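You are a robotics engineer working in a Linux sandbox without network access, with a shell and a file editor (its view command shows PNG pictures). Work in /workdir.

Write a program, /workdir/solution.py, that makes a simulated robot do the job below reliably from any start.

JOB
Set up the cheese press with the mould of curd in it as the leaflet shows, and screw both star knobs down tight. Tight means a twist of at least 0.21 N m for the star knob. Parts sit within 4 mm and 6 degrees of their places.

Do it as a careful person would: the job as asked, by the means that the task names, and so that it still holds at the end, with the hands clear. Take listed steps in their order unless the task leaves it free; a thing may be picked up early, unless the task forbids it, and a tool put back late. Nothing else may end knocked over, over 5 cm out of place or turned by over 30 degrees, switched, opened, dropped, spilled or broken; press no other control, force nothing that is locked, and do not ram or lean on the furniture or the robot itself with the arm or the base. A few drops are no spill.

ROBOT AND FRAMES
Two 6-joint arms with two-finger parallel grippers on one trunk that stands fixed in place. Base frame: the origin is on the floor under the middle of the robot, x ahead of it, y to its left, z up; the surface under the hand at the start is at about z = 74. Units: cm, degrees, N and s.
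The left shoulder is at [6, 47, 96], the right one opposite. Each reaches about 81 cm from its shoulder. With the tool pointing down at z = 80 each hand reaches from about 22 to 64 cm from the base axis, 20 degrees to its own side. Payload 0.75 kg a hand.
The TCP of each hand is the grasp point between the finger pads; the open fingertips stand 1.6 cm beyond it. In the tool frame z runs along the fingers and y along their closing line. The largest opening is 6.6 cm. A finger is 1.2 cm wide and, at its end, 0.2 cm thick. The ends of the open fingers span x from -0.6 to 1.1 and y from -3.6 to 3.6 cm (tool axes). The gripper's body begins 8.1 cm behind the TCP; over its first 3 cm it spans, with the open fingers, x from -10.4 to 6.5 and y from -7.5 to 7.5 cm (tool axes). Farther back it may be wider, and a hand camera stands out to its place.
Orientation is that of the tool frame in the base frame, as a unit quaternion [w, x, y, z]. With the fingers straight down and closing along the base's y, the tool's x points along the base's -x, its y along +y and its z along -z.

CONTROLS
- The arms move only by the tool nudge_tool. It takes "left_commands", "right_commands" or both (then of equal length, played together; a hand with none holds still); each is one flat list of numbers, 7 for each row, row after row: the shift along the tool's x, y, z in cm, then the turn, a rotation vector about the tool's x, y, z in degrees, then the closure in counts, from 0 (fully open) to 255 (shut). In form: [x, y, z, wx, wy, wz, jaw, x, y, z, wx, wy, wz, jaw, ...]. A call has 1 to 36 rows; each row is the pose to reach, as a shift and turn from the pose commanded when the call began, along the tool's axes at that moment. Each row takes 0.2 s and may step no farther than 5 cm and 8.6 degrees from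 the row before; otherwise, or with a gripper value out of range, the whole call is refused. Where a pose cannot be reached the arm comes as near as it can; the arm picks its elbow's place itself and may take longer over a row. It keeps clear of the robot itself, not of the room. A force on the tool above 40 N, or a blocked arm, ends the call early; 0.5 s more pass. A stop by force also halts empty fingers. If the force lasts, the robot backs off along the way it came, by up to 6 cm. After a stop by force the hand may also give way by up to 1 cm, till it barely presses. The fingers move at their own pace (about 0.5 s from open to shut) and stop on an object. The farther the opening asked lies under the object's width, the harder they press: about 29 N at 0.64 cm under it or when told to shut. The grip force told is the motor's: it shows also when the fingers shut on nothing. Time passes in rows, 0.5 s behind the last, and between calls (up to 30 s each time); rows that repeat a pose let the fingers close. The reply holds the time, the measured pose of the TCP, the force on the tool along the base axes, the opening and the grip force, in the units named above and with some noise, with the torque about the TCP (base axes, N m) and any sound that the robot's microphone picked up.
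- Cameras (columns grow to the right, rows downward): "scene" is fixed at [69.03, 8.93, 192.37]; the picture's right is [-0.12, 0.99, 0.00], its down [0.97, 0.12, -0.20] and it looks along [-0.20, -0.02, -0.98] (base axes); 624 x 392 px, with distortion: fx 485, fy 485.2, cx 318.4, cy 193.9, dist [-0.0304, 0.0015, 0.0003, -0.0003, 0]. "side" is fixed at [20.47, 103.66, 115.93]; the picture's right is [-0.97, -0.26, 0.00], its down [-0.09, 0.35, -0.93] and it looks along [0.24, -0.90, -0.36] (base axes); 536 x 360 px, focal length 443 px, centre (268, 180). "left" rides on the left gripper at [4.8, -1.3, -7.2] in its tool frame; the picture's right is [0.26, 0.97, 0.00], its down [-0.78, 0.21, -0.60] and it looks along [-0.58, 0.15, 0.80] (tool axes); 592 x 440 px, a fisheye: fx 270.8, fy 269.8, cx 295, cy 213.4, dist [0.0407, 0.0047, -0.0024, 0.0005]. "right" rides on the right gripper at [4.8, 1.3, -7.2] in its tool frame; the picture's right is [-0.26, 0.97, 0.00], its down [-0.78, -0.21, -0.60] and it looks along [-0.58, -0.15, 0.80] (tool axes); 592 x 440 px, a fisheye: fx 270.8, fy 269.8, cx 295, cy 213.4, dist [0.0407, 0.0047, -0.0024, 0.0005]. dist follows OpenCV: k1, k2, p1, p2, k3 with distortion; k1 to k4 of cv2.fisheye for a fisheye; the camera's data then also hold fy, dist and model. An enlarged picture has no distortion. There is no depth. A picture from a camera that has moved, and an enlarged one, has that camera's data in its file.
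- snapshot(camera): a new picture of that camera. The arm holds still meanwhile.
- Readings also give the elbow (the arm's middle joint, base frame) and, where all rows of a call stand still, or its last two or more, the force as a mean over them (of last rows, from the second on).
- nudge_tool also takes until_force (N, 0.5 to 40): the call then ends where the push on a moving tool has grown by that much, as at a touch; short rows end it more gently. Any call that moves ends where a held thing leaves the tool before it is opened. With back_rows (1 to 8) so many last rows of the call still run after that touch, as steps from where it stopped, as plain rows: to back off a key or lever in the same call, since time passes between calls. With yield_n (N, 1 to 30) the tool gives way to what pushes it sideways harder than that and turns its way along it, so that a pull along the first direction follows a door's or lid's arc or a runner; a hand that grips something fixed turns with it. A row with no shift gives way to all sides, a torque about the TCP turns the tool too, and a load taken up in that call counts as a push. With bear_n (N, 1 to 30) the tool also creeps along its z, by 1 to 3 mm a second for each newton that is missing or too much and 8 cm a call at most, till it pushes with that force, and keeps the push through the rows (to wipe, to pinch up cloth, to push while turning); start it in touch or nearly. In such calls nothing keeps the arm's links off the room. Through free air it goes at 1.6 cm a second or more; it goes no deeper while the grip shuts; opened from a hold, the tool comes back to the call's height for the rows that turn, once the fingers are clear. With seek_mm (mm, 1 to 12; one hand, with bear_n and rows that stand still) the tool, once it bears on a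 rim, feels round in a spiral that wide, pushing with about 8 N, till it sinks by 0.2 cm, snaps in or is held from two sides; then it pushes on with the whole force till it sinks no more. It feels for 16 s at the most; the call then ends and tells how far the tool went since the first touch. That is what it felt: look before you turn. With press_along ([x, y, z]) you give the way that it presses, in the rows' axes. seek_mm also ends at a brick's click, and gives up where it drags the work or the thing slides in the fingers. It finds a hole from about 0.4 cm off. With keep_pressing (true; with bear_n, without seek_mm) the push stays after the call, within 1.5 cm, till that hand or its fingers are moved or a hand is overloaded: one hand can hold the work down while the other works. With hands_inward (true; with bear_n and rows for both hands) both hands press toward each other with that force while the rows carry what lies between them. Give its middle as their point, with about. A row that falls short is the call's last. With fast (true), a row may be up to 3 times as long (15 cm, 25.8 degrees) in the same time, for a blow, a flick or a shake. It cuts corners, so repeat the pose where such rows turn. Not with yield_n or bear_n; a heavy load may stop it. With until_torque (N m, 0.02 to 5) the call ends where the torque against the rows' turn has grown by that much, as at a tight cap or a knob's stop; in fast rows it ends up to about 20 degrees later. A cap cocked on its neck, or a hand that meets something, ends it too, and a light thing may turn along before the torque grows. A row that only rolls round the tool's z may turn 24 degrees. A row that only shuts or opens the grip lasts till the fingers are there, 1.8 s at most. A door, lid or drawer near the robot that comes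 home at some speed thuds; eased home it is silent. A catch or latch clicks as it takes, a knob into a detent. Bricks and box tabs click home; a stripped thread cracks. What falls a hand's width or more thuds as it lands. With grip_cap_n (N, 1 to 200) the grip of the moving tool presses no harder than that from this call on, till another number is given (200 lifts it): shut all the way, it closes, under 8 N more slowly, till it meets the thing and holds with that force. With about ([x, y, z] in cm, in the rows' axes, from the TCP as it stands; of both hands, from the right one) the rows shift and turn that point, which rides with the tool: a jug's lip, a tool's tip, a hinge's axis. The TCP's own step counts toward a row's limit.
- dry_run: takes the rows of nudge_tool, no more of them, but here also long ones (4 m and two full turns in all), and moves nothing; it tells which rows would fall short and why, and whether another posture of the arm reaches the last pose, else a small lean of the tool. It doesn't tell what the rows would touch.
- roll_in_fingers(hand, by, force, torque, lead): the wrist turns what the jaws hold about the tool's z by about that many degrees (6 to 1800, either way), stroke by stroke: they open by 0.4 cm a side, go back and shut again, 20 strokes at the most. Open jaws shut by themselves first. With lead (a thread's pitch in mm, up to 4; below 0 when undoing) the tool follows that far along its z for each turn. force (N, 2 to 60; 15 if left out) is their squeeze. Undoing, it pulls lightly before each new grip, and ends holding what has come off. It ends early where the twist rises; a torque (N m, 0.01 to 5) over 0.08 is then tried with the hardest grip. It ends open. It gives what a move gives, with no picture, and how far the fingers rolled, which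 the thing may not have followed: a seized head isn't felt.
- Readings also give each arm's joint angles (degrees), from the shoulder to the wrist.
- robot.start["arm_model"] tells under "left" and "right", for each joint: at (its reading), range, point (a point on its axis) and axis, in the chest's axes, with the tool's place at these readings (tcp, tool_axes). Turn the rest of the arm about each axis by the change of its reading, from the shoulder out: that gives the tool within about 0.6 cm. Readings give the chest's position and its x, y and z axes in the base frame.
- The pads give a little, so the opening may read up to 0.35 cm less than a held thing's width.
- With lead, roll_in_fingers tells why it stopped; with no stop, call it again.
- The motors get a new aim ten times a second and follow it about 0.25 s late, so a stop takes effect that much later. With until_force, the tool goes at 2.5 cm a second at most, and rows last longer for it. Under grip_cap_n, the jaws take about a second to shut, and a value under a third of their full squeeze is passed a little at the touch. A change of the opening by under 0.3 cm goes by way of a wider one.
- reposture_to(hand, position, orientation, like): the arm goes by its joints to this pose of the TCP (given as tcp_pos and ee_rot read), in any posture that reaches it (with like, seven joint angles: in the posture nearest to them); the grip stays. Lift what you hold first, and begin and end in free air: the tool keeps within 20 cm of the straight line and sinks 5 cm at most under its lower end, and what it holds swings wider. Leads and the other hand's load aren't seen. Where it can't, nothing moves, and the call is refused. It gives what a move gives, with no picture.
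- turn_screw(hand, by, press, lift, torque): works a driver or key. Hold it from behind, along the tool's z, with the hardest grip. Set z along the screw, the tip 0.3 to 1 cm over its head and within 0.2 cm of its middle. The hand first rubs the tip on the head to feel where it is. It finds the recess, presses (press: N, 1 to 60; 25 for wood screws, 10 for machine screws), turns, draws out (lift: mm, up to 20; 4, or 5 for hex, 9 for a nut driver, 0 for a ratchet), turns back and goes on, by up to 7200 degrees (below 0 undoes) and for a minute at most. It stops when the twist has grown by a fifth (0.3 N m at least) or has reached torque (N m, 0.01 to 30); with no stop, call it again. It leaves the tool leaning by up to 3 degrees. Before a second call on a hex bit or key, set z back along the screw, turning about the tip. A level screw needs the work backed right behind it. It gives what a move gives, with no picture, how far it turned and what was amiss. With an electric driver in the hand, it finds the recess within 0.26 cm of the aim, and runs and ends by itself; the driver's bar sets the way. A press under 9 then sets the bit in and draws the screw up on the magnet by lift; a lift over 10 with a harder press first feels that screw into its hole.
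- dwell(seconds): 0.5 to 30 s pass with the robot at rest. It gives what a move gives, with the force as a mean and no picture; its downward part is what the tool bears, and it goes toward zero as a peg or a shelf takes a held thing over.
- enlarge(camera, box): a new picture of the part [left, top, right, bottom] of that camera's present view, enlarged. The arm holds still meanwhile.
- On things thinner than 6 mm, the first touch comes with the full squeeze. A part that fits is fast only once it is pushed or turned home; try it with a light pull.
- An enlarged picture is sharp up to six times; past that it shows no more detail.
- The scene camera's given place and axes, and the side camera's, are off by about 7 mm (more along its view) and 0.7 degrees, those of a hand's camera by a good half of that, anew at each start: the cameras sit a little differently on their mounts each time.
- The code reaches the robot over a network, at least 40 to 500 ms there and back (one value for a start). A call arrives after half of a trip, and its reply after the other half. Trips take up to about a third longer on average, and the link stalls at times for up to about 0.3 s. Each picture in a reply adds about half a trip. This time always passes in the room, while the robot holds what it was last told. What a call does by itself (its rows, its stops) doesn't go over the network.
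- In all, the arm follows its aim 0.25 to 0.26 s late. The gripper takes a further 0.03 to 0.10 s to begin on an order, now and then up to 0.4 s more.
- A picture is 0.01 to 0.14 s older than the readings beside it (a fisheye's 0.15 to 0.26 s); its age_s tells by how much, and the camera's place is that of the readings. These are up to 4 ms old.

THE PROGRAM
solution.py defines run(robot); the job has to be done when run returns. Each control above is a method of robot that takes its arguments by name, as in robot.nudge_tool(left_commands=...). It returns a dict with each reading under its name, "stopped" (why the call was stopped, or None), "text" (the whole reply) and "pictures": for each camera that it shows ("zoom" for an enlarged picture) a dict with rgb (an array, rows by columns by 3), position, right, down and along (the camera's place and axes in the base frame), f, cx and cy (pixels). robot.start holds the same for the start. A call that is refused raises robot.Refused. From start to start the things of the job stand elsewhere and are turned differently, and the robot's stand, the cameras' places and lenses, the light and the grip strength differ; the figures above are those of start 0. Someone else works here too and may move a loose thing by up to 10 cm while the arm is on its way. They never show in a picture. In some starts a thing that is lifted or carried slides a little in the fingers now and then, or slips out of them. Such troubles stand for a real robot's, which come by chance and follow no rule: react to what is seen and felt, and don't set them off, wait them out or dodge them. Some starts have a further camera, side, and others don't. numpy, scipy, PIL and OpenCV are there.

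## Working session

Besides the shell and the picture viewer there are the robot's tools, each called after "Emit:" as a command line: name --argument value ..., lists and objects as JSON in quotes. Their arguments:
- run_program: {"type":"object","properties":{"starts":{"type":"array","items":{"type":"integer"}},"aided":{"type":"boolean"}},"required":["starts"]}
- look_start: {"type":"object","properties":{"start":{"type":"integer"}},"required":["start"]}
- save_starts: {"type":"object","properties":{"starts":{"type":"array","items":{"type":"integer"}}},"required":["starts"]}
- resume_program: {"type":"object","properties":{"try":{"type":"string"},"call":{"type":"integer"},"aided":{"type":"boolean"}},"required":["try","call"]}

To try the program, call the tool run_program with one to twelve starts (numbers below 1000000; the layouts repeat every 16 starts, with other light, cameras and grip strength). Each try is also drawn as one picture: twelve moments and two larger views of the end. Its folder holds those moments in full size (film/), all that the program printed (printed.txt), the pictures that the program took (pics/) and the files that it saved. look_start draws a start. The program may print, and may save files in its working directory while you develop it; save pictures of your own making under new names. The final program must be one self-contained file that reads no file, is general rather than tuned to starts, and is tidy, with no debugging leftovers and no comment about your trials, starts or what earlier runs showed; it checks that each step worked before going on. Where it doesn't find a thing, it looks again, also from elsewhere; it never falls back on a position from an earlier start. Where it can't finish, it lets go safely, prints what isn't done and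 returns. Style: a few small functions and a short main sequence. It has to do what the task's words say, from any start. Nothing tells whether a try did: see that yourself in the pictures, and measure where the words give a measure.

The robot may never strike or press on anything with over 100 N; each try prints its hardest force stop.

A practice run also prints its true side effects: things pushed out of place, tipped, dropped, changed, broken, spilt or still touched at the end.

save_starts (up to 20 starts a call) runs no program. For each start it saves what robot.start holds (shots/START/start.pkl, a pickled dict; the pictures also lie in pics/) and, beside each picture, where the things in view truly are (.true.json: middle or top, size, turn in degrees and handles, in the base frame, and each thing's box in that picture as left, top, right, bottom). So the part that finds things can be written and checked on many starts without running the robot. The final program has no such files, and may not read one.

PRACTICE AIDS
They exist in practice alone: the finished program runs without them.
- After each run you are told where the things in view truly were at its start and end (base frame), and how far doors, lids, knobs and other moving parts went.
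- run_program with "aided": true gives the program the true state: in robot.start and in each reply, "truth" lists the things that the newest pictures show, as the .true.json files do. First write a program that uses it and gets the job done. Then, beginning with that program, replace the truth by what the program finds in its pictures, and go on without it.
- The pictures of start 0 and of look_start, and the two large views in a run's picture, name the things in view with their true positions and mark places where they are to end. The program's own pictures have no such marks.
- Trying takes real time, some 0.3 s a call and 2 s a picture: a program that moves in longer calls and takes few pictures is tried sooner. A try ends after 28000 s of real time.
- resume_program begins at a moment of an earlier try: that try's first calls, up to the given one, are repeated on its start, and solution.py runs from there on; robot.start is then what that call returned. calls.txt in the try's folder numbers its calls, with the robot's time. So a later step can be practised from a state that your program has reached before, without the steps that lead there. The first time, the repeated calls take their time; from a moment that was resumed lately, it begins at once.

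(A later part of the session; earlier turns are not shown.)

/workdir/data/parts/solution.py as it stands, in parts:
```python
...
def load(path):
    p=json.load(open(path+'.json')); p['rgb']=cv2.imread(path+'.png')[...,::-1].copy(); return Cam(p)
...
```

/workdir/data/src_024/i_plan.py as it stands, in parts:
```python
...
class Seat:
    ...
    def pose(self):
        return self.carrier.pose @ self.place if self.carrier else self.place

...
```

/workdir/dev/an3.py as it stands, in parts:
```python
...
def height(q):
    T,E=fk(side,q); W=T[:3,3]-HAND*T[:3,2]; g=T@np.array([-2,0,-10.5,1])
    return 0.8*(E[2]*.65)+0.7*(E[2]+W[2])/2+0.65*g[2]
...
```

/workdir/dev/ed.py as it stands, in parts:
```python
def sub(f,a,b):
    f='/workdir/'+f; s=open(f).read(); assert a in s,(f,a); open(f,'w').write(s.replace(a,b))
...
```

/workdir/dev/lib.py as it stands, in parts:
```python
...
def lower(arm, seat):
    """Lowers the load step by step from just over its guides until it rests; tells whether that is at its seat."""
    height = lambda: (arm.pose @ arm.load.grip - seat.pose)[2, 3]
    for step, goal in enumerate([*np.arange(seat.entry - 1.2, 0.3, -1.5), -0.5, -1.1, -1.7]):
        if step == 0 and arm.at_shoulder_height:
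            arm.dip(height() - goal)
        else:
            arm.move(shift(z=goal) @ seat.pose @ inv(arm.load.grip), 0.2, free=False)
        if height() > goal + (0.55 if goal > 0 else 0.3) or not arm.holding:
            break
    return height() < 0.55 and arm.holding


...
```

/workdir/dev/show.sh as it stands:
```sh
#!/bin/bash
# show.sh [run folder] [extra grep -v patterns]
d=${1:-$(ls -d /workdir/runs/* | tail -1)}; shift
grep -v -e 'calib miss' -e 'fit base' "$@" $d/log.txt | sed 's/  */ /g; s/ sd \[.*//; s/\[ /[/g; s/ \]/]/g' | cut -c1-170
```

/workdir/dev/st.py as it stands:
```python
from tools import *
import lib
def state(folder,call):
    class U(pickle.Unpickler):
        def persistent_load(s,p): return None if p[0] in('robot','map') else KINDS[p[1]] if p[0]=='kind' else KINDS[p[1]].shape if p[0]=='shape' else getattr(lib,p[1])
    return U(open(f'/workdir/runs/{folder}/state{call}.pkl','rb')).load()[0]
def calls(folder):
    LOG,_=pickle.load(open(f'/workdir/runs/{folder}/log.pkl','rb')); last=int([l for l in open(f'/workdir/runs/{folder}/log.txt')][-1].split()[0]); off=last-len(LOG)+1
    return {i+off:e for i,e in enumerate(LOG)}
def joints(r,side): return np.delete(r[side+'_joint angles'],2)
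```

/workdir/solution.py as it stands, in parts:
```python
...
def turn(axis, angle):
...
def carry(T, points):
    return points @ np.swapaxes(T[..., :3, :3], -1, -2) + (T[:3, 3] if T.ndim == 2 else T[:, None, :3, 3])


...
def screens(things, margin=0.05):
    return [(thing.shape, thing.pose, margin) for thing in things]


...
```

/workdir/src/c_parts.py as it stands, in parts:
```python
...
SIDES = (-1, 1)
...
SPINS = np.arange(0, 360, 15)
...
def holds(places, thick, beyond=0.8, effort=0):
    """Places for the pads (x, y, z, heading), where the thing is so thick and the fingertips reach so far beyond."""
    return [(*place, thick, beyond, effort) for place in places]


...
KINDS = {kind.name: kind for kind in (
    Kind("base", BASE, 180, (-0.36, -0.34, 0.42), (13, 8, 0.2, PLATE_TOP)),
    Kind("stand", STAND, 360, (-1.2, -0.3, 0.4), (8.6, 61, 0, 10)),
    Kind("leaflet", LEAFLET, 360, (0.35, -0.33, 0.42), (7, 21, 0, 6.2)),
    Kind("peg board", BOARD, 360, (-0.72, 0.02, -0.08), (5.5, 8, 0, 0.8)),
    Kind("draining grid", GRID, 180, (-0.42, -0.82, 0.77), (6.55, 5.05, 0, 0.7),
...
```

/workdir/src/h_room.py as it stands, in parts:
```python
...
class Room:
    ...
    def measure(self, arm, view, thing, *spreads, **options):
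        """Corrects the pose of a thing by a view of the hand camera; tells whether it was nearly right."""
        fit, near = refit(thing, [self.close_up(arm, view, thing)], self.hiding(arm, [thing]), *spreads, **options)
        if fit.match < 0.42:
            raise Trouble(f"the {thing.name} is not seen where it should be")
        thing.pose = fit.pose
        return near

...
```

```bash
cd /workdir; grep -n "LOWER False" runs/025_start5/log.txt; n=$(grep "LOWER False" runs/025_start5/log.txt | awk '$7>5 && $7<6 || $6>5 && $6<6 {print $1}' | head -1); echo $n; dev/show.sh runs/025_start5 | awk -v n=$n '$1>=n-22 && $1<=n+22' | cut -c1-150; for d in runs/02[25]*; do awk -v d=$(basename $d) '/ PLAN /{p=$3} /LOWER True/{print p, $0}' $d/log.txt; done | sed 's/\[ */[ /; s/\]/ ]/' | awk '{n[$1]++; h[$1]=h[$1]" "$8"/"$13} END{for(k in n) print k, n[k], h[k]}' | cut -c1-700
```

```text
391:341 LOWER False [0.08 0.19 5.73] elbow 57.0 F 5.9
399:355 LOWER False [ 0.06 -0.11  6.5 ] elbow 33.9 F 2.5
341
319 jaw 5.6 -> 5.56
324 fit cross bar match 0.83 n 176 moved [-0.14 -0.34 0. 0. 0. -0.04]
324 fit cross bar match 0.83 n 176 moved [-0.14 -0.34 0. 0. 0. -0.03]
325 moved [-0.01 0.02 0.14 0.2 -0.19 -0.05] F [0.4, 1.1, 1.3]
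325 settled [-0.01 0.02 0.14 0.2 -0.19 -0.05]
326 moved [-0.01 0.05 0.08 0.11 -0.14 0.06] F [0.2, 0.3, 2.6]
326 settled [-0.01 0.05 0.08 0.11 -0.14 0.06]
327 jaw 0 -> 3.94
328 moved [-0.19 0.04 -0.06 0.04 0.07 0.14] F [0.4, -0.8, -4.6]
330 fit cross bar match 0.82 n 165 moved [-0.23 0.01 0.1 -0.38 -0.7 0.22]
330 fit cross bar match 0.82 n 165 moved [-0.28 0.01 0.11 -0.33 -0.79 0.24]
332 PRESS 0.67 440 True [-0. -0. 0. 0. 0. 0.]
334 fit cross bar match 0.85 n 165 moved [-0.17 0. 0.09 -0.28 -0.58 0.24]
334 fit cross bar match 0.84 n 165 moved [-0.21 0. 0.09 -0.27 -0.63 0.26]
335 moved [0.15 0.06 0.03 0.08 -0.26 0.13] F [8.1, 6.8, 0.8]
337 fit cross bar match 0.84 n 164 moved [-0.15 0.01 0.11 -0.3 -0.42 0.16]
337 fit cross bar match 0.84 n 161 moved [-0.19 0.01 0.11 -0.36 -0.46 0.17]
339 settled [0.01 -0.06 -0.42 -0.39 0.38 0.03]
341 moved [-0.08 -0.19 -1.33 -0.94 0.82 -0.31] F [4.9, 5.3, 5.9]
341 LOWER False [0.08 0.19 5.73] elbow 57.0 F 5.9
342 moved [-0.04 0.04 1.85 1.16 -1.31 0.43] F [-8.3, -6.6, -19.4]
344 fit cross bar match 0.38 n 159 moved [0.03 0.04 -0.17 0.34 5.43 -0.74]
344 fit cross bar match 0.82 n 148 moved [-0.13 0.02 0.1 -0.19 9.79 -0.21]
345 moved [-0.21 0.06 1.59 1. -0.89 0.78] F [-6.9, -5.8, -20.0]
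354 settled [-0.13 0.08 0.65 0.2 0.18 0.31]
355 LOWER False [0.06 -0.11 6.5] elbow 33.9 F 2.5
356 moved [0.03 -0.2 0.12 0.04 0.09 -0.57] F [-4.8, -6.6, -5.6]
358 fit cross bar match 0.38 n 157 moved [0.07 -0.1 -0.3 -0.22 3.88 -0.44]
358 fit cross bar match 0.84 n 154 moved [-0.16 0. -0.91 0.55 5.01 -0.32]
358 TROUBLE a pose is out of reach
360 moved [0.08 -0.21 -0.66 -0.42 0.17 -0.12] F [1.6, -0.4, 11.8]
360 LOWER True [-0.08 0.21 0.16] elbow 47.6 F 11.8
361 jaw 5.6 -> 5.54
362 moved [-0.05 -0.14 -0.45 -0.68 0.34 -0.1] F [1.3, 2.5, -2.7]
star 41  0.25/3.1 0.07/7.1 0.21/8.2 0.22/1.7 0.1/5.9 0.09/5.1 -0.01/9.6 -0.03/9.3 0.18/6.4 0.04/4.5 0.18/6.5 0.05/7.9 0.01/6.4 0./4.6 0.03/13.6 0.32/4.1 0.04/7.7 0.42/2.5 0.03/8.9 0.03/8.0 -0.02/10.1 0.03/1.6 0.09/11.9 0.4/6.9 0.03/7.4 0.19/5.0 -0.02/9.2 0.03/9.8 0.12/7.6 0.01/5.3 -0.06/3.6 0.12/6.4 0.02/3.3 0.03/6.0 0.06/6.5 0.16/3.4 0.1/7.9 0.26/6.1 0.37/7.2 0.28/3.8 0.05/4.4
54 1  ]/
cross 27  0.17/14.0 0.08/18.9 -0.03/6.5 0.12/13.0 0.07/9.2 -0./16.1 0.09/16.1 0.12/9.7 0.12/16.1 0.09/6.5 0.07/12.9 0.01/12.7 -0.4/15.4 -0.14/11.0 -0.01/9.7 0.01/5.6 0.18/13.0 0.09/15.1 -0.14/5.2 -0.02/10.8 -0.04/13.6 0.15/7.9 -0.03/9.5 0.14/14.1 0.16/11.8 0.19/16.0 0.02/9.3
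draining 21  0.12/8.2 0.14/7.5 0.18/12.8 0.15/5.8 0.05/5.5 0.14/6.7 0.23/3.5 0.18/6.8 0.26/6.0 -0./13.2 0.18/11.1 0.24/11.5 0.03/5.7 0.07/19.5 0.13/9.3 0.14/4.0 0.03/5.7 0.05/5.9 0.24/3.2 0.16/5.0 0.18/6.9
83 1  ]/
washer 38  -0.66/9.7 -0.06/5.0 -0.09/2.8 -0.64/13.2 -0.07/1.5 -0.67/15.6 -0.15/1.7 -0.71/12.8 -0.35/3.4 -0.5/11.9 -0.06/2.1 -0.18/1.9 -0.2/1.3 -0.6/14.1 0.06/1.6 -0.52/11.1 -0.11/1.0 -0.16/2.8 -0.33/0.8 -0.33/6.3 -0.18/2.1 -0.15/2.2 -0.1/14.9 0.16/2.7 0.05/0.6 -0.36/11.8 0.07/2.3 0.05/0.4 -0.47/10.5 -0.14/0.7 -0.58/8.5 -0.13/0.4 -0.65/9.2 -0.61/5.1 -0.54/10.4 0.01/2.9 -0.19/2.2 -0.11/0.2
57 2  ]/ ]/
84 1  ]/
58 2  ]/ ]/
mould 20  -0.13/6.8 0.04/-1.0 -0.05/14.9 0.06/11.9 -0.03/9.3 -0.02/13.4 0.05/9.5 -0.13/3.9 -0.04/15.6 0.07/16.6 0.09/10.0 0.02/12.2 0.01/8.5 0.02/9.2 0.13/11.2 -0.04/11.3 -0.01/8.1 -0.03/16.3 -0.01/15.1 -0.04/14.5
87 1  ]/
88 3  ]/ ]/ ]/
follower 19  0.13/4.8 0.05/16.7 0.17/15.5 0.06/14.2 0.12/12.3 0.1/8.1 0.08/16.1 0.07/15.1 0.11/15.3 -0.04/13.9 0.03/8.1 0./7.2 0.01/8.7 0.07/12.7 0.03/12.4 0.12/5.8 0.12/14.6 0.07/11.8 0.08/15.9
spring 40  -0.61/5.4 0.08/9.0 -0.09/3.5 -0.44/7.2 -0.57/12.6 -0.76/7.9 0.03/6.6 -0.76/12.7 -0.53/8.5 -0.65/14.8 -0.5/8.2 -0.09/8.3 0.06/7.9 -0.92/16.3 -0.05/5.2 -0.7/14.8 -0.13/4.7 -0.17/3.9 -0.05/16.4 -0.69/12.3 -0.42/8.2 -0.61/12.2 0.23/9.3 0.01/6.4 0.36/11.8 -0.13/7.9 -0.17/7.7 -0.77/5.5 0.05/7.4 -0.05/9.8 -0.57/12.9 -0.68/12.0 0.05/9.8 -0.36/6.5 -0.92/12.2 -0.41/6.8 0.1/14.4 -0.69/5.3 -0.62/12.4 -0.55/7.3
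60 1  ]/
pressing 19  0.02/9.1 -0.13/9.6 -0.03/9.8 -0.03/7.0 0.16/7.0 -0.11/11.1 -0.13/4.8 0.03/9.0 0.05/6.9 0.02/6.8 0.16/4.2 -0.09/6.5 0./4.8 0.03/7.4 -0.06/7.8 -0.02/6.9 -0.01/6.3 0.2/3.8 0.14/5.2
whey 22  0.02/12.7 0.16/20.3 -0.01/11.0 -0.05/11.3 0.14/7.2 -0.14/9.8 0.03/3.8 0.18/13.4 0.23/14.9 0.04/11.4 -0.2/11.4 0.05/11.4 -0.02/11.1 -0.07/9.5 -0.11/14.2 0.15/15.1 -0.15/7.7 0.08/8.9 -0.08/12.2 -0.06/11.4 0.26/13.8 -0.12/12.4
```

```bash
cd /workdir; cat dev/slips.py; grep -h -o "TROUBLE.*" runs/02[125]*/log.txt | sort | uniq -c; grep -H "TROUBLE" runs/02[12]*/log.txt | cut -c1-120; grep -H "TEXT" runs/02[12]*/log.txt | cut -c1-160 | head -20
```

```text
from st import *
for folder in sys.argv[1:]:
    C=calls(folder)
    for i,(n,k,r) in C.items():
        if r.get('stopped') and 'left the tool' in r['stopped']:
            side='left' if 'left hand' in r['stopped'] else 'right'
            print(folder,i,r['stopped'][:40])
            j=i
            while C[j][2].get(side+'_finger_force',99)>3 or j==i: j-=1
            for m in range(j,i+1):
                q=C[m][2]
                if side+'_tcp_pos' in q: print('   ',m,q['time'],q[side+'_tcp_pos'],q[side+'_width'],q[side+'_finger_force'],len(C[m][1].get(side+'_commands',[]))//7)
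      2 TROUBLE a pose is out of reach
      8 TROUBLE no way was found to bring the follower to its place
     13 TROUBLE no way was found to bring the pressing block to its place
     18 TROUBLE no way was found to bring the star knob to its place
      5 TROUBLE the cross bar does not go down to its place
      1 TROUBLE the cross bar is not in the fingers
      2 TROUBLE the cross bar is not seen where it should be
      1 TROUBLE the cross bar was not found
      2 TROUBLE the draining grid is not seen where it should be
      1 TROUBLE the fingers did not get around a part
      1 TROUBLE the follower is not seen where it should be
      3 TROUBLE the pressing block does not go down to its place
      1 TROUBLE the pressing block is not in the fingers
      1 TROUBLE the spring does not go down to its place
      1 TROUBLE the spring is not seen where it should be
      7 TROUBLE the star knob is not seen where it should be
      1 TROUBLE the washer is not in the fingers
      2 TROUBLE the whey pan is not in the fingers
      1 TROUBLE the whey pan is not seen where it should be
runs/021_start1/log.txt:122 TROUBLE no way was found to bring the follower to its place
runs/021_start1/log.txt:129 TROUBLE no way was found to bring the follower to its place
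runs/021_start1/log.txt:135 TROUBLE no way was found to bring the follower to its place
runs/021_start1/log.txt:141 TROUBLE no way was found to bring the follower to its place
runs/021_start1/log.txt:147 TROUBLE no way was found to bring the follower to its place
runs/021_start1/log.txt:153 TROUBLE no way was found to bring the follower to its place
runs/021_start1/log.txt:159 TROUBLE no way was found to bring the follower to its place
runs/021_start1/log.txt:165 TROUBLE no way was found to bring the follower to its place
runs/021_start14/log.txt:199 TROUBLE the cross bar is not in the fingers
runs/021_start15/log.txt:305 TROUBLE the cross bar does not go down to its place
runs/021_start15/log.txt:432 TROUBLE the cross bar does not go down to its place
runs/021_start15/log.txt:547 TROUBLE the cross bar does not go down to its place
runs/021_start15/log.txt:674 TROUBLE the cross bar does not go down to its place
runs/021_start15/log.txt:805 TROUBLE the cross bar does not go down to its place
runs/021_start15/log.txt:876 TROUBLE the cross bar is not seen where it should be
runs/021_start15/log.txt:937 TROUBLE the cross bar is not seen where it should be
runs/021_start15/log.txt:947 TROUBLE the cross bar was not found
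runs/021_start9/log.txt:117 TROUBLE the follower is not seen where it should be
runs/021_start9/log.txt:440 TROUBLE the fingers did not get around a part
runs/021_start9/log.txt:447 TROUBLE no way was found to bring the star knob to its place
runs/021_start9/log.txt:453 TROUBLE no way was found to bring the star knob to its place
runs/021_start9/log.txt:459 TROUBLE no way was found to bring the star knob to its place
runs/021_start9/log.txt:465 TROUBLE no way was found to bring the star knob to its place
runs/021_start9/log.txt:471 TROUBLE no way was found to bring the star knob to its place
runs/021_start9/log.txt:477 TROUBLE no way was found to bring the star knob to its place
runs/021_start9/log.txt:483 TROUBLE no way was found to bring the star knob to its place
runs/022_start32/log.txt: 62 TROUBLE the draining grid is not seen where it should be
runs/022_start34/log.txt: 41 TROUBLE the whey pan is not in the fingers
runs/022_start34/log.txt:431 TROUBLE the washer is not in the fingers
runs/022_start37/log.txt: 99 TROUBLE the draining grid is not seen where it should be
runs/022_start37/log.txt:730 TROUBLE the star knob is not seen where it should be
runs/022_start39/log.txt:349 TROUBLE the spring is not seen where it should be
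runs/022_start40/log.txt:371 TROUBLE the star knob is not seen where it should be
runs/022_start46/log.txt:167 TROUBLE the pressing block is not in the fingers
runs/022_start47/log.txt:486 TROUBLE the star knob is not seen where it should be
runs/022_start41/log.txt:569 TEXT right hand out of reach, approached as far as the arm can: row 2 (row 2: the arm would meet the robot's body; short by 0.6 cm 
```

```bash
cd /workdir/dev; cat ed.py; python3 - <<'E'
from ed import *
sub('j_skills','''        if height() > goal + (0.55 if goal > 0 else 0.3) or not arm.holding:
            break
''','''        stuck = height() > max(min(goal + 1.25, seat.entry - 0.65), 0.55)
        rests = goal + 0.3 < height() < 0.55 or seat.carrier and height() < -0.1
        if stuck or rests or not arm.holding:
            break
''')
E
cd ..; awk 'length>128 && !/note\(/ {print FILENAME": "FNR": "length": "$0}' src/*.py
```

```text
def sub(f,a,b):
    f='/workdir/'+f; s=open(f).read(); assert a in s,(f,a); open(f,'w').write(s.replace(a,b))
def cut(f,a,b,new):
    f='/workdir/'+f; s=open(f).read(); i=s.index(a); j=s.index(b,i) if b else len(s); open(f,'w').write(s[:i]+new+s[j:])
src/c_parts.py: 138: 133:          holds([(3.95 * np.cos(np.radians(a)), 3.95 * np.sin(np.radians(a)), 6.55, a + 90 * k) for a in SPINS for k in SIDES], 0.3)),
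src/h_room.py: 160: 129:         near = lambda thing: min(norm(thing.pose[:2, 3] - T[:2, 3]) for T in (arm.pose, things[0].pose)) < 25 + thing.kind.radius
src/h_room.py: 210: 134:         firm = self.measure(arm, view, load.thing, [0.12, 0.08, 0.2, 1, 2, 1], [0.4, 0.1, 0.5, 2, 7, 2], frame=pads, possible=pinched)
src/i_plan.py: 68: 133:     length = lambda i, j: norm(np.diff([ends[0], outs[i][-1], ins[j][-1], ends[1]], axis=0) * [2, 2, 1.5, 0.5, 1, 0.3], axis=1).sum()Traceback (most recent call last):
  File "<stdin>", line 2, in <module>
  File "/workdir/dev/ed.py", line 2, in sub
    f='/workdir/'+f; s=open(f).read(); assert a in s,(f,a); open(f,'w').write(s.replace(a,b))
                       ~~~~^^^
FileNotFoundError: [Errno 2] No such file or directory: '/workdir/j_skills'
```

```bash
cd /workdir/dev; python3 - <<'E'
from ed import *
sub('src/j_skills.py','''        if height() > goal + (0.55 if goal > 0 else 0.3) or not arm.holding:
            break
''','''        stuck = height() > max(min(goal + 1.25, seat.entry - 0.65), 0.55)
        rests = goal + 0.3 < height() < 0.55 or seat.carrier and height() < -0.1
        if stuck or rests or not arm.holding:
            break
''')
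sub('src/c_parts.py','''         holds([(3.95 * np.cos(np.radians(a)), 3.95 * np.sin(np.radians(a)), 6.55, a + 90 * k) for a in SPINS for k in SIDES], 0.3)),
''','''         holds([(*carry(turn("z", spin), [3.95, 0, 6.55]), spin + 90 * k) for spin in SPINS for k in SIDES], 0.3)),
''')
sub('src/h_room.py','''        near = lambda thing: min(norm(thing.pose[:2, 3] - T[:2, 3]) for T in (arm.pose, things[0].pose)) < 25 + thing.kind.radius
        others = screens([thing for thing in self.things if thing not in things and near(thing)], 0.1)
''','''        gap = lambda thing: min(norm(thing.pose[:2, 3] - T[:2, 3]) for T in (arm.pose, things[0].pose)) - thing.kind.radius
        others = screens([thing for thing in self.things if thing not in things and gap(thing) < 25], 0.1)
''')
sub('src/h_room.py','''        firm = self.measure(arm, view, load.thing, [0.12, 0.08, 0.2, 1, 2, 1], [0.4, 0.1, 0.5, 2, 7, 2], frame=pads, possible=pinched)
''','''        spreads = [0.12, 0.08, 0.2, 1, 2, 1], [0.4, 0.1, 0.5, 2, 7, 2]
        firm = self.measure(arm, view, load.thing, *spreads, frame=pads, possible=pinched)
''')
sub('src/i_plan.py','''    length = lambda i, j: norm(np.diff([ends[0], outs[i][-1], ins[j][-1], ends[1]], axis=0) * [2, 2, 1.5, 0.5, 1, 0.3], axis=1).sum()
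    ways = sorted(itertools.product(range(len(outs)), range(len(ins))), key=lambda way: length(*way))
''','''    legs = lambda i, j: np.diff([ends[0], outs[i][-1], ins[j][-1], ends[1]], axis=0) * [2, 2, 1.5, 0.5, 1, 0.3]
    ways = sorted(itertools.product(range(len(outs)), range(len(ins))), key=lambda way: norm(legs(*way), axis=1).sum())
''')
E
cd ..; python3 dev/build.py -; python3 -c "
import solution as s, numpy as np, importlib.util
sp=importlib.util.spec_from_file_location('o','data/solution_024.py'); o=importlib.util.module_from_spec(sp); sp.loader.exec_module(o)
print(abs(s.KINDS['mould'].holds-o.KINDS['mould'].holds).max())"; wc solution.py; diff <(cat data/src_024/*.py) <(cat src/*.py) | grep -c '^[<>]'
```

```text
0.0
 1789 10988 86690 solution.py
115
```

Emit:
run_program --starts '[48,49,50,52,53,55,56,57,58,60,62,63]'

```text
start 48: the program ran to its end; ended at 1909 s after 937 calls; force stops 0; side effects: none; picture: runs/026_start48/film.png
truly, at the start (base frame, cm): press base middle [51.7, 9.1, 85.2], turned -95.0 degrees; whey pan middle [39.0, 34.9, 75.2], turned 7.0 degrees; draining grid middle [59.7, 36.3, 76.1], turned -81.0 degrees; cheese mould middle [73.1, -33.5, 77.6], turned -21.0 degrees; follower middle [37.7, -28.2, 76.0], turned -100.0 degrees; pressing block middle [29.5, -9.1, 76.8], turned -40.0 degrees; cross bar middle [42.1, 50.5, 75.0], turned -16.0 degrees; spring middle [39.3, -4.4, 75.6], turned -118.0 degrees; brass washer middle [58.1, -16.8, 76.0], turned -97.0 degrees; spring middle [66.0, 11.5, 75.6], turned -151.0 degrees; brass washer middle [53.1, -16.2, 76.0], turned -97.0 degrees; star knob middle [67.9, -21.0, 75.1], turned 33.0 degrees; star knob middle [37.5, -14.4, 75.1], turned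 32.0 degrees; peg board middle [55.6, -17.0, 75.2], turned 173.0 degrees
truly, at the end (base frame, cm): press base middle [51.7, 9.1, 85.2], turned -95.0 degrees; whey pan middle [51.8, 9.0, 78.3], turned -95.0 degrees; draining grid middle [51.8, 9.1, 79.5], turned -95.0 degrees; cheese mould middle [51.8, 9.0, 81.8], turned 59.0 degrees; follower middle [51.9, 9.0, 85.2], turned -57.0 degrees; pressing block middle [51.9, 8.9, 86.8], turned -16.0 degrees; cross bar middle [51.8, 9.1, 90.6], turned 85.0 degrees; spring middle [50.9, -0.8, 93.2], turned -123.0 degrees; brass washer middle [51.0, -0.8, 95.0], turned -72.0 degrees; spring middle [52.6, 19.0, 93.2], turned 149.0 degrees; brass washer middle [52.6, 19.1, 95.0], turned -58.0 degrees; star knob middle [50.9, -0.8, 96.4], turned -18.0 degrees; star knob middle [52.5, 19.1, 96.4], turned 14.0 degrees; gingerbread roof middle [37.2, -80.0, 75.4], turned -90.0 degrees; gingerbread ridge middle [46.7, -80.0, 77.1], turned -90.0 degrees; gingerbread wall middle [51.1, -80.0, 78.3], turned -90.0 degrees
The press is set up and both star knobs are tight.

start 49: the program ran to its end; ended at 1511 s after 911 calls; force stops 0; side effects: none; picture: runs/026_start49/film.png
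truly, at the start (base frame, cm): press base middle [43.9, -6.5, 85.2], turned 5.0 degrees; whey pan middle [42.1, 17.7, 75.2], turned -119.0 degrees; draining grid middle [64.2, 22.2, 76.1], turned -108.0 degrees; cheese mould middle [31.7, -25.2, 77.6], turned 98.0 degrees; follower middle [20.7, -32.2, 76.0], turned -22.0 degrees; pressing block middle [66.9, -40.4, 76.8], turned -114.0 degrees; cross bar middle [46.2, 39.2, 75.0], turned -17.0 degrees; spring middle [56.2, -49.5, 75.6], turned -106.0 degrees; brass washer middle [58.5, -35.4, 76.0], turned -90.0 degrees; spring middle [34.2, -33.9, 75.6], turned -118.0 degrees; brass washer middle [53.5, -35.4, 76.0], turned -90.0 degrees; star knob middle [44.8, -42.5, 75.1], turned 121.0 degrees; star knob middle [59.1, -39.9, 75.9], turned 89.0 degrees; peg board middle [56.0, -35.9, 75.2], turned 180.0 degrees
truly, at the end (base frame, cm): press base middle [43.9, -6.5, 85.2], turned 5.0 degrees; whey pan middle [44.0, -6.6, 78.3], turned -175.0 degrees; draining grid middle [44.0, -6.5, 79.5], turned -175.0 degrees; cheese mould middle [43.9, -6.3, 81.8], turned 105.0 degrees; follower middle [43.9, -6.3, 85.2], turned -34.0 degrees; pressing block middle [44.0, -6.3, 86.8], turned -66.0 degrees; cross bar middle [43.9, -6.4, 90.6], turned 5.0 degrees; spring middle [33.9, -7.3, 93.2], turned -36.0 degrees; brass washer middle [34.0, -7.3, 95.0], turned -43.0 degrees; spring middle [53.9, -5.5, 93.2], turned -25.0 degrees; brass washer middle [53.9, -5.5, 95.0], turned -26.0 degrees; star knob middle [33.9, -7.4, 96.4], turned 105.0 degrees; star knob middle [53.9, -5.6, 96.4], turned 106.0 degrees; folded green t-shirt middle [41.2, 80.5, 77.1], turned -89.0 degrees; folded green t-shirt middle [41.5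, 80.9, 75.0], turned -91.0 degrees; gingerbread ridge middle [41.7, -95.0, 77.1], turned -90.0 degrees
The press is set up and both star knobs are tight.

start 50: the program ran to its end; ended at 1923 s after 1057 calls; force stops 0; side effects: none; picture: runs/026_start50/film.png
truly, at the start (base frame, cm): press base middle [53.3, -9.3, 85.2], turned -88.0 degrees; whey pan middle [33.1, 15.2, 75.2], turned -100.0 degrees; draining grid middle [56.8, 20.6, 76.1], turned -81.0 degrees; cheese mould middle [35.0, -26.4, 77.6], turned 94.0 degrees; follower middle [42.4, -51.9, 76.0], turned -106.0 degrees; pressing block middle [33.2, -12.7, 76.8], turned -58.0 degrees; cross bar middle [60.7, 35.8, 75.0], turned 166.0 degrees; spring middle [72.5, -40.7, 75.6], turned 22.0 degrees; brass washer middle [64.9, -43.7, 76.0], turned -90.0 degrees; spring middle [24.6, -34.1, 75.6], turned -12.0 degrees; brass washer middle [59.9, -43.7, 76.0], turned -90.0 degrees; star knob middle [46.2, -26.8, 75.1], turned -151.0 degrees; star knob middle [60.7, -32.1, 75.1], turned -152.0 degrees; peg board middle [62.4, -44.2, 75.2], turned 180.0 degrees
truly, at the end (base frame, cm): press base middle [53.3, -9.2, 85.2], turned -88.0 degrees; whey pan middle [53.3, -9.3, 78.3], turned 91.0 degrees; draining grid middle [53.4, -9.3, 79.5], turned -89.0 degrees; cheese mould middle [53.5, -9.2, 81.8], turned 65.0 degrees; follower middle [53.4, -9.1, 85.2], turned -41.0 degrees; pressing block middle [53.4, -9.1, 86.8], turned -72.0 degrees; cross bar middle [53.4, -9.2, 90.6], turned 92.0 degrees; spring middle [53.5, -19.2, 93.2], turned 53.0 degrees; brass washer middle [53.6, -19.2, 95.0], turned -60.0 degrees; spring middle [53.1, 0.7, 93.2], turned 139.0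 degrees; brass washer middle [53.1, 0.8, 95.0], turned 8.0 degrees; star knob middle [53.0, 0.8, 96.4], turned 145.0 degrees; star knob middle [53.5, -19.2, 96.4], turned 93.0 degrees; folded green t-shirt middle [46.2, 75.5, 77.1], turned -89.0 degrees; folded green t-shirt middle [46.5, 75.9, 75.0], turned -91.0 degrees
The press is set up and both star knobs are tight.

start 52: the program ran to its end; ended at 1366 s after 804 calls; force stops 0; side effects: none; picture: runs/026_start52/film.png
truly, at the start (base frame, cm): press base middle [40.9, -9.9, 85.2], turned 179.0 degrees; whey pan middle [46.2, 17.3, 75.2], turned 32.0 degrees; draining grid middle [62.4, 12.1, 76.1], turned -93.0 degrees; cheese mould middle [47.8, -25.7, 77.6], turned -9.0 degrees; follower middle [60.3, -58.3, 76.0], turned -31.0 degrees; pressing block middle [62.5, -1.9, 76.8], turned -76.0 degrees; cross bar middle [46.9, 35.4, 75.0], turned 29.0 degrees; spring middle [50.4, -44.5, 75.6], turned 32.0 degrees; brass washer middle [65.6, -34.5, 76.0], turned -91.0 degrees; spring middle [55.6, -24.2, 75.6], turned 51.0 degrees; brass washer middle [60.6, -34.4, 76.0], turned -91.0 degrees; star knob middle [38.5, -33.4, 75.1], turned -118.0 degrees; star knob middle [73.0, -49.3, 75.1], turned 42.0 degrees; peg board middle [63.1, -34.9, 75.2], turned 179.0 degrees
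truly, at the end (base frame, cm): press base middle [40.9, -9.9, 85.2], turned 179.0 degrees; whey pan middle [40.9, -10.0, 78.3], turned -1.0 degrees; draining grid middle [41.0, -10.1, 79.5], turned 179.0 degrees; cheese mould middle [41.0, -9.9, 81.8], turned 19.0 degrees; follower middle [41.1, -9.9, 85.2], turned 28.0 degrees; pressing block middle [41.1, -9.8, 86.8], turned -33.0 degrees; cross bar middle [41.0, -9.9, 90.6], turned -1.0 degrees; spring middle [50.9, -10.0, 93.2], turned 51.0 degrees; brass washer middle [51.0, -10.0, 95.0], turned -54.0 degrees; spring middle [31.0, -9.7, 93.2], turned 63.0 degrees; brass washer middle [30.9, -9.7, 95.0], turned -51.0 degrees; star knob middle [30.9, -9.8, 96.4], turned -135.0 degrees; star knob middle [50.9, -10.0, 96.4], turned -10.0 degrees; folded green t-shirt middle [46.2, 75.5, 77.1], turned -89.0 degrees; folded green t-shirt middle [46.5, 75.9, 75.0], turned -91.0 degrees
The press is set up and both star knobs are tight.

start 53: the program ran to its end; ended at 1536 s after 842 calls; force stops 0; side effects: none; picture: runs/026_start53/film.png
truly, at the start (base frame, cm): press base middle [44.1, -12.1, 85.2], turned 11.0 degrees; whey pan middle [44.2, 9.1, 75.2], turned 40.0 degrees; draining grid middle [61.5, 20.2, 76.1], turned -106.0 degrees; cheese mould middle [47.6, -28.5, 77.6], turned -90.0 degrees; follower middle [40.2, -39.4, 76.0], turned -27.0 degrees; pressing block middle [35.1, -28.6, 76.8], turned -28.0 degrees; cross bar middle [39.7, 30.3, 75.0], turned 137.0 degrees; spring middle [67.1, -24.6, 75.6], turned -26.0 degrees; brass washer middle [57.4, -42.0, 76.0], turned -80.0 degrees; spring middle [70.0, -43.4, 75.6], turned -3.0 degrees; brass washer middle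 [52.5, -42.9, 76.0], turned -80.0 degrees; star knob middle [30.6, -45.5, 75.1], turned 139.0 degrees; star knob middle [70.0, -49.2, 75.1], turned -158.0 degrees; peg board middle [55.0, -42.9, 75.2], turned -170.0 degrees
truly, at the end (base frame, cm): press base middle [44.2, -12.0, 85.2], turned 11.0 degrees; whey pan middle [44.3, -12.0, 78.3], turned 11.0 degrees; draining grid middle [44.4, -12.0, 79.5], turned -169.0 degrees; cheese mould middle [44.2, -12.0, 81.8], turned -63.0 degrees; follower middle [44.1, -12.0, 85.2], turned 10.0 degrees; pressing block middle [44.2, -12.0, 86.8], turned -16.0 degrees; cross bar middle [44.2, -11.9, 90.6], turned 11.0 degrees; spring middle [54.0, -10.1, 93.2], turned -14.0 degrees; brass washer middle [54.0, -10.1, 95.0], turned -58.0 degrees; spring middle [34.4, -13.9, 93.2], turned 39.0 degrees; brass washer middle [34.4, -13.9, 95.0], turned -42.0 degrees; star knob middle [54.0, -10.1, 96.4], turned 39.0 degrees; star knob middle [34.3, -13.9, 96.4], turned 167.0 degrees; folded green t-shirt middle [46.2, 75.5, 77.1], turned -89.0 degrees; folded green t-shirt middle [46.5, 75.9, 75.0], turned -91.0 degrees; gingerbread roof middle [37.2, -100.0, 75.4], turned -90.0 degrees
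The press is set up and both star knobs are tight.

start 55: the program ran to its end; ended at 1856 s after 978 calls; force stops 0; side effects: none; picture: runs/026_start55/film.png
truly, at the start (base frame, cm): press base middle [44.3, -4.8, 85.2], turned -145.0 degrees; whey pan middle [54.2, 21.2, 75.2], turned -94.0 degrees; draining grid middle [67.0, 21.4, 76.1], turned -88.0 degrees; cheese mould middle [66.6, -13.9, 77.6], turned 113.0 degrees; follower middle [50.7, -44.0, 76.0], turned 95.0 degrees; pressing block middle [66.1, -2.3, 76.8], turned -5.0 degrees; cross bar middle [49.5, 36.0, 75.0], turned -169.0 degrees; spring middle [46.4, -36.6, 75.6], turned 79.0 degrees; brass washer middle [69.8, -40.3, 76.0], turned -78.0 degrees; spring middle [55.0, -30.2, 75.6], turned -176.0 degrees; brass washer middle [64.9, -41.4, 76.0], turned -78.0 degrees; star knob middle [55.3, -24.6, 75.1], turned -155.0 degrees; star knob middle [64.6, -28.2, 75.1], turned 77.0 degrees
truly, at the end (base frame, cm): press base middle [44.4, -4.8, 85.2], turned -145.0 degrees; whey pan middle [44.4, -4.8, 78.3], turned -145.0 degrees; draining grid middle [44.4, -4.8, 79.5], turned -144.0 degrees; cheese mould middle [44.3, -4.9, 81.8], turned 178.0 degrees; follower middle [44.4, -5.0, 85.2], turned 153.0 degrees; pressing block middle [44.5, -4.9, 86.8], turned 65.0 degrees; cross bar middle [44.5, -4.8, 90.6], turned -145.0 degrees; spring middle [36.3, -10.6, 93.1], turned 114.0 degrees; brass washer middle [52.6, 0.9, 95.1], turned -66.0 degrees; spring middle [52.6, 0.9, 93.2], turned 178.0 degrees; brass washer middle [36.2, -10.6, 94.9], turned -36.0 degrees; star knob middle [52.5, 1.0, 96.5], turned -129.0 degrees; star knob middle [36.2, -10.6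, 96.3], turned 167.0 degrees; folded green t-shirt middle [51.2, 80.5, 77.1], turned -89.0 degrees; folded green t-shirt middle [51.5, 80.9, 75.0], turned -91.0 degrees; gingerbread roof middle [42.2, -95.0, 75.4], turned -90.0 degrees
The press is set up and both star knobs are tight.

start 56: the program ran to its end; ended at 1861 s after 908 calls; force stops 0; side effects: none; picture: runs/026_start56/film.png
truly, at the start (base frame, cm): press base middle [44.8, -3.4, 85.2], turned 89.0 degrees; whey pan middle [49.8, 20.5, 75.2], turned -113.0 degrees; draining grid middle [66.3, 15.2, 76.1], turned -99.0 degrees; cheese mould middle [51.6, -27.6, 77.6], turned -53.0 degrees; follower middle [41.7, -50.9, 76.0], turned 147.0 degrees; pressing block middle [67.9, -21.6, 76.8], turned 96.0 degrees; cross bar middle [63.6, 42.6, 75.0], turned 44.0 degrees; spring middle [60.7, -17.3, 75.6], turned 150.0 degrees; brass washer middle [67.3, -40.3, 76.0], turned -90.0 degrees; spring middle [60.4, -53.2, 75.6], turned -151.0 degrees; brass washer middle [62.3, -40.3, 76.0], turned -90.0 degrees; star knob middle [61.4, -22.8, 75.1], turned 179.0 degrees; star knob middle [42.0, -27.0, 75.1], turned 35.0 degrees
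truly, at the end (base frame, cm): press base middle [44.9, -3.4, 85.2], turned 89.0 degrees; whey pan middle [44.9, -3.5, 78.3], turned -91.0 degrees; draining grid middle [44.9, -3.5, 79.5], turned -92.0 degrees; cheese mould middle [44.8, -3.5, 81.8], turned -25.0 degrees; follower middle [44.9, -3.4, 85.2], turned -155.0 degrees; pressing block middle [44.9, -3.4, 86.8], turned 139.0 degrees; cross bar middle [44.9, -3.4, 90.6], turned -91.0 degrees; spring middle [45.0, 6.6, 93.2], turned 164.0 degrees; brass washer middle [45.0, 6.6, 95.0], turned -63.0 degrees; spring middle [44.5, -13.4, 93.2], turned -114.0 degrees; brass washer middle [44.6, -13.4, 95.0], turned -75.0 degrees; star knob middle [45.1, 6.6, 96.4], turned 137.0 degrees; star knob middle [44.6, -13.4, 96.4], turned 44.0 degrees; folded green t-shirt middle [51.2, 80.5, 77.1], turned -89.0 degrees; folded green t-shirt middle [51.5, 81.0, 75.0], turned -91.0 degrees; gingerbread roof middle [42.2, -95.0, 75.4], turned -90.0 degrees
The press is set up and both star knobs are tight.

start 57: the program ran to its end; ended at 1386 s after 835 calls; force stops 0; side effects: none; picture: runs/026_start57/film.png
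truly, at the start (base frame, cm): press base middle [40.7, 2.4, 85.2], turned 81.0 degrees; whey pan middle [61.3, 24.0, 75.2], turned -91.0 degrees; draining grid middle [63.4, -1.1, 76.1], turned -124.0 degrees; cheese mould middle [45.0, -19.1, 77.6], turned 26.0 degrees; follower middle [48.8, -32.1, 76.0], turned -125.0 degrees; pressing block middle [66.8, -15.8, 76.8], turned 172.0 degrees; cross bar middle [54.7, 48.2, 75.0], turned 166.0 degrees; spring middle [39.1, -28.8, 75.6], turned -167.0 degrees; brass washer middle [67.0, -32.0, 76.0], turned -90.0 degrees; spring middle [65.8, -45.1, 75.6], turned 77.0 degrees; brass washer middle [62.0, -32.0, 76.0], turned -90.0 degrees; star knob middle [73.8, -24.3, 75.1], turned -166.0 degrees; star knob middle [66.8, -23.6, 75.1], turned 67.0 degrees; gingerbread roof middle [42.2, -90.0, 75.4], turned -90.0 degrees; gingerbread ridge middle [51.7, -90.0, 77.1], turned -90.0 degrees; gingerbread wall middle [56.1, -90.0, 78.3], turned -90.0 degrees
truly, at the end (base frame, cm): press base middle [40.7, 2.4, 85.2], turned 81.0 degrees; whey pan middle [40.8, 2.4, 78.3], turned -99.0 degrees; draining grid middle [40.9, 2.2, 79.5], turned -100.0 degrees; cheese mould middle [41.0, 2.4, 81.8], turned 45.0 degrees; follower middle [40.9, 2.3, 85.2], turned -89.0 degrees; pressing block middle [41.0, 2.3, 86.8], turned 162.0 degrees; cross bar middle [40.8, 2.3, 90.6], turned 81.0 degrees; spring middle [42.4, 12.1, 93.2], turned -137.0 degrees; brass washer middle [39.2, -7.5, 95.0], turned -63.0 degrees; spring middle [39.2, -7.5, 93.2], turned 126.0 degrees; brass washer middle [42.5, 12.2, 95.0], turned 1.0 degrees; star knob middle [42.4, 12.2, 96.4], turned -134.0 degrees; star knob middle [39.1, -7.5,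 96.4], turned -9.0 degrees; folded green t-shirt middle [51.2, 85.5, 77.1], turned -89.0 degrees; gingerbread roof middle [42.2, -90.0, 75.4], turned -90.0 degrees; folded green t-shirt middle [51.5, 85.9, 75.0], turned -91.0 degrees
The press is set up and both star knobs are tight.

start 58: the program ran to its end; ended at 1415 s after 797 calls; force stops 0; side effects: none; picture: runs/026_start58/film.png
truly, at the start (base frame, cm): press base middle [48.0, -2.9, 85.2], turned -96.0 degrees; whey pan middle [47.3, 22.2, 75.2], turned -80.0 degrees; draining grid middle [63.5, 24.4, 76.1], turned -69.0 degrees; cheese mould middle [45.2, -24.5, 77.6], turned 91.0 degrees; follower middle [67.7, -52.5, 76.0], turned 70.0 degrees; pressing block middle [48.7, -38.3, 76.8], turned 67.0 degrees; cross bar middle [57.2, 38.9, 75.0], turned 168.0 degrees; spring middle [41.1, -35.0, 75.6], turned 39.0 degrees; brass washer middle [67.0, -37.0, 76.0], turned -90.0 degrees; spring middle [56.1, -25.2, 75.6], turned 165.0 degrees; brass washer middle [62.0, -37.0, 76.0], turned -90.0 degrees; star knob middle [74.9, -29.6, 75.1], turned 77.0 degrees; star knob middle [55.6, -42.0, 75.1], turned -79.0 degrees; peg board middle [64.5, -37.5, 75.2], turned 180.0 degrees
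truly, at the end (base frame, cm): press base middle [48.0, -2.9, 85.2], turned -96.0 degrees; whey pan middle [48.0, -2.7, 78.3], turned -97.0 degrees; draining grid middle [48.1, -2.8, 79.5], turned -97.0 degrees; cheese mould middle [48.2, -2.7, 81.8], turned 115.0 degrees; follower middle [48.2, -2.8, 85.2], turned 125.0 degrees; pressing block middle [48.2, -2.8, 86.8], turned 107.0 degrees; cross bar middle [48.1, -2.8, 90.6], turned 84.0 degrees; spring middle [47.1, -12.8, 93.1], turned 65.0 degrees; brass washer middle [47.1, -12.8, 95.0], turned -47.0 degrees; spring middle [49.1, 7.1, 93.2], turned 137.0 degrees; brass washer middle [49.1, 7.1, 95.1], turned 16.0 degrees; star knob middle [49.1, 7.1, 96.4], turned 117.0 degrees; star knob middle [47.0, -12.8, 96.4], turned 160.0 degrees; folded green t-shirt middle [51.2, 80.5, 77.1], turned -89.0 degrees; folded green t-shirt middle [51.5, 80.9, 75.0], turned -91.0 degrees; gingerbread roof middle [42.2, -95.0, 75.4], turned -90.0 degrees
The press is set up and both star knobs are tight.

start 60: the program ran to its end; ended at 1586 s after 787 calls; force stops 0; side effects: none; picture: runs/026_start60/film.png
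truly, at the start (base frame, cm): press base middle [41.4, -14.1, 85.2], turned 2.0 degrees; whey pan middle [33.9, 7.3, 75.2], turned -21.0 degrees; draining grid middle [55.2, 8.1, 76.1], turned -79.0 degrees; cheese mould middle [51.4, -32.6, 77.6], turned 85.0 degrees; follower middle [42.8, -47.1, 76.0], turned -89.0 degrees; pressing block middle [39.5, -58.4, 76.8], turned 41.0 degrees; cross bar middle [57.2, 28.8, 75.0], turned 3.0 degrees; spring middle [43.3, -30.0, 75.6], turned -41.0 degrees; brass washer middle [57.5, -48.2, 76.0], turned -98.0 degrees; spring middle [38.6, -38.7, 75.6], turned 134.0 degrees; brass washer middle [52.5, -47.5, 76.0], turned -98.0 degrees; star knob middle [70.2, -52.2, 75.1], turned -13.0 degrees; star knob middle [29.4, -30.9, 75.1], turned -66.0 degrees; peg board middle [54.9, -48.3, 75.2], turned 172.0 degrees
truly, at the end (base frame, cm): press base middle [41.4, -14.1, 85.2], turned 2.0 degrees; whey pan middle [41.4, -14.0, 78.3], turned 2.0 degrees; draining grid middle [41.4, -14.1, 79.5], turned 2.0 degrees; cheese mould middle [41.5, -14.0, 81.8], turned 120.0 degrees; follower middle [41.6, -14.0, 85.2], turned -42.0 degrees; pressing block middle [41.6, -14.0, 86.8], turned 103.0 degrees; cross bar middle [41.4, -14.2, 90.6], turned 2.0 degrees; spring middle [51.4, -13.9, 93.2], turned -26.0 degrees; brass washer middle [31.4, -14.5, 95.0], turned -49.0 degrees; spring middle [31.4, -14.5, 93.2], turned 170.0 degrees; brass washer middle [51.4, -13.9, 95.0], turned -69.0 degrees; star knob middle [31.4, -14.4, 96.4], turned -28.0 degrees; star knob middle [51.4, -13.8, 96.4], turned 166.0 degrees; folded green t-shirt middle [41.2, 70.5, 77.1], turned -89.0 degrees; folded green t-shirt middle [41.5,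 70.9, 75.0], turned -91.0 degrees
The press is set up and both star knobs are tight.

start 62: the program ran to its end; ended at 1567 s after 946 calls; force stops 0; side effects: none; picture: runs/026_start62/film.png
truly, at the start (base frame, cm): press base middle [53.6, 5.3, 85.2], turned -86.0 degrees; whey pan middle [34.8, 19.2, 75.2], turned -71.0 degrees; draining grid middle [52.0, 29.8, 76.1], turned -91.0 degrees; cheese mould middle [32.7, -1.7, 77.6], turned 137.0 degrees; follower middle [29.8, -19.4, 76.0], turned 131.0 degrees; pressing block middle [56.4, -13.0, 76.8], turned 82.0 degrees; cross bar middle [60.9, 44.5, 75.0], turned 10.0 degrees; spring middle [47.0, -23.5, 75.6], turned -114.0 degrees; brass washer middle [57.7, -26.1, 76.0], turned -93.0 degrees; spring middle [64.6, -31.5, 75.6], turned -4.0 degrees; brass washer middle [52.7, -25.8, 76.0], turned -93.0 degrees; star knob middle [72.0, -20.3, 75.1], turned -130.0 degrees; star knob middle [47.6, -45.9, 75.1], turned -139.0 degrees; leaflet middle [76.2, 8.5, 87.3], turned -85.0 degrees; peg board middle [55.1, -26.5, 75.2], turned 177.0 degrees
truly, at the end (base frame, cm): press base middle [53.6, 5.3, 85.2], turned -86.0 degrees; whey pan middle [53.7, 5.3, 78.3], turned -85.0 degrees; draining grid middle [53.8, 5.4, 79.5], turned -85.0 degrees; cheese mould middle [53.7, 5.3, 81.8], turned 156.0 degrees; follower middle [53.6, 5.3, 85.2], turned -131.0 degrees; pressing block middle [53.7, 5.3, 86.8], turned 100.0 degrees; cross bar middle [53.6, 5.3, 90.6], turned -86.0 degrees; spring middle [52.9, 15.3, 93.2], turned -21.0 degrees; brass washer middle [54.3, -4.7, 95.0], turned -52.0 degrees; spring middle [54.2, -4.7, 93.2], turned 11.0 degrees; brass washer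 middle [52.8, 15.3, 95.0], turned -21.0 degrees; star knob middle [52.9, 15.3, 96.4], turned 132.0 degrees; star knob middle [54.4, -4.7, 96.4], turned -1.0 degrees; gingerbread ridge middle [41.7, -85.0, 77.1], turned -90.0 degrees; gingerbread wall middle [46.1, -85.0, 78.3], turned -90.0 degrees; gingerbread roof middle [32.2, -85.0, 75.4], turned -90.0 degrees
The press is set up and both star knobs are tight.

start 63: the program ran to its end; ended at 1972 s after 1004 calls; force stops 0; side effects: none; picture: runs/026_start63/film.png
truly, at the start (base frame, cm): press base middle [44.3, 13.4, 85.2], turned 1.0 degrees; whey pan middle [38.1, 32.8, 75.2], turned 120.0 degrees; draining grid middle [70.1, 34.1, 76.1], turned -18.0 degrees; cheese mould middle [34.9, -5.7, 77.6], turned 48.0 degrees; follower middle [43.2, -30.0, 76.0], turned -98.0 degrees; pressing block middle [59.7, -1.3, 76.8], turned 101.0 degrees; cross bar middle [54.0, 48.5, 75.0], turned -6.0 degrees; spring middle [60.5, -34.5, 75.6], turned -164.0 degrees; brass washer middle [62.0, -22.0, 76.0], turned -90.0 degrees; spring middle [73.2, -28.9, 75.6], turned -45.0 degrees; brass washer middle [57.0, -22.0, 76.0], turned -90.0 degrees; star knob middle [47.4, -13.6, 75.1], turned -16.0 degrees; star knob middle [69.2, -21.5, 75.1], turned -17.0 degrees; gingerbread ridge middle [46.7, -80.0, 77.1], turned -90.0 degrees; gingerbread wall middle [51.1, -80.0, 78.3], turned -90.0 degrees; gingerbread wall middle [55.5, -80.0, 78.3], turned -90.0 degrees
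truly, at the end (base frame, cm): press base middle [44.3, 13.5, 85.2], turned 1.0 degrees; whey pan middle [44.4, 13.4, 78.3], turned -179.0 degrees; draining grid middle [44.3, 13.5, 79.5], turned -179.0 degrees; cheese mould middle [44.2, 13.5, 81.8], turned 61.0 degrees; follower middle [44.2, 13.5, 85.2], turned -157.0 degrees; pressing block middle [44.3, 13.6, 86.8], turned 117.0 degrees; cross bar middle [44.3, 13.6, 90.6], turned 1.0 degrees; spring middle [34.3, 13.5, 93.2], turned -176.0 degrees; brass washer middle [34.3, 13.4, 95.1], turned -7.0 degrees; spring middle [54.3, 13.8, 93.1], turned 6.0 degrees; brass washer middle [54.3, 13.8, 95.0], turned -51.0 degrees; star knob middle [34.3, 13.3, 96.5], turned 63.0 degrees; star knob middle [54.3, 13.7, 96.3], turned 30.0 degrees; gingerbread roof middle [37.2, -80.0, 75.4], turned -90.0 degrees; gingerbread ridge middle [46.7, -80.0, 77.1], turned -90.0 degrees; gingerbread wall middle [51.1, -80.0, 78.3], turned -90.0 degrees
The press is set up and both star knobs are tight.
```

```bash
cd /workdir; cp solution.py data/solution_026.py; rm -rf data/src_026; cp -r src data/src_026; ls runs/026_start55 runs/026_start55/film; cat runs/026_start55/printed.txt; head -30 runs/026_start55/calls.txt; tail -30 runs/026_start55/calls.txt | cut -c1-220
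```

```text
runs/026_start55:
calls.txt
film
film.png
pics
printed.txt
solution.py

runs/026_start55/film:
00_0s.png
01_70s.png
02_107s.png
03_182s.png
04_293s.png
05_448s.png
06_621s.png
07_856s.png
08_1063s.png
09_1309s.png
10_1533s.png
11_1856s.png
The press is set up and both star knobs are tight.
1 1.0 s reposture_to
2 4.7 s nudge_tool
3 9.8 s nudge_tool
4 10.9 s reposture_to
5 13.6 s nudge_tool
6 17.9 s nudge_tool
7 18.2 s enlarge
8 18.7 s enlarge
9 19.3 s enlarge
10 19.8 s enlarge
11 20.4 s enlarge
12 20.9 s enlarge
13 22.5 s enlarge
14 33.6 s nudge_tool
15 34.9 s nudge_tool
16 35.2 s snapshot
17 40.6 s nudge_tool
18 41.8 s nudge_tool
19 42.2 s snapshot
20 46.4 s nudge_tool
21 47.6 s nudge_tool
22 48.0 s snapshot
23 53.3 s nudge_tool
24 56.5 s nudge_tool
25 57.7 s nudge_tool
26 58.1 s snapshot
27 63.9 s nudge_tool
28 65.1 s nudge_tool
29 65.5 s snapshot
30 69.8 s nudge_tool
949 1801.9 s nudge_tool
950 1803.6 s nudge_tool
951 1804.9 s nudge_tool
952 1809.8 s nudge_tool
953 1815.8 s nudge_tool
954 1817.0 s nudge_tool
955 1817.4 s snapshot
956 1818.4 s enlarge
957 1821.1 s nudge_tool
958 1822.5 s nudge_tool
959 1823.7 s nudge_tool
960 1825.0 s nudge_tool
961 1826.3 s nudge_tool
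962 1827.9 s nudge_tool
963 1829.6 s nudge_tool
964 1831.3 s nudge_tool
965 1832.9 s nudge_tool
966 1834.2 s nudge_tool
967 1835.4 s nudge_tool
968 1837.4 s nudge_tool
969 1839.0 s nudge_tool
970 1840.1 s reposture_to
971 1841.4 s nudge_tool
972 1842.6 s nudge_tool
973 1843.9 s nudge_tool
974 1845.2 s nudge_tool
975 1846.4 s nudge_tool
976 1847.9 s nudge_tool
977 1849.6 s nudge_tool
978 1855.4 s nudge_tool
```

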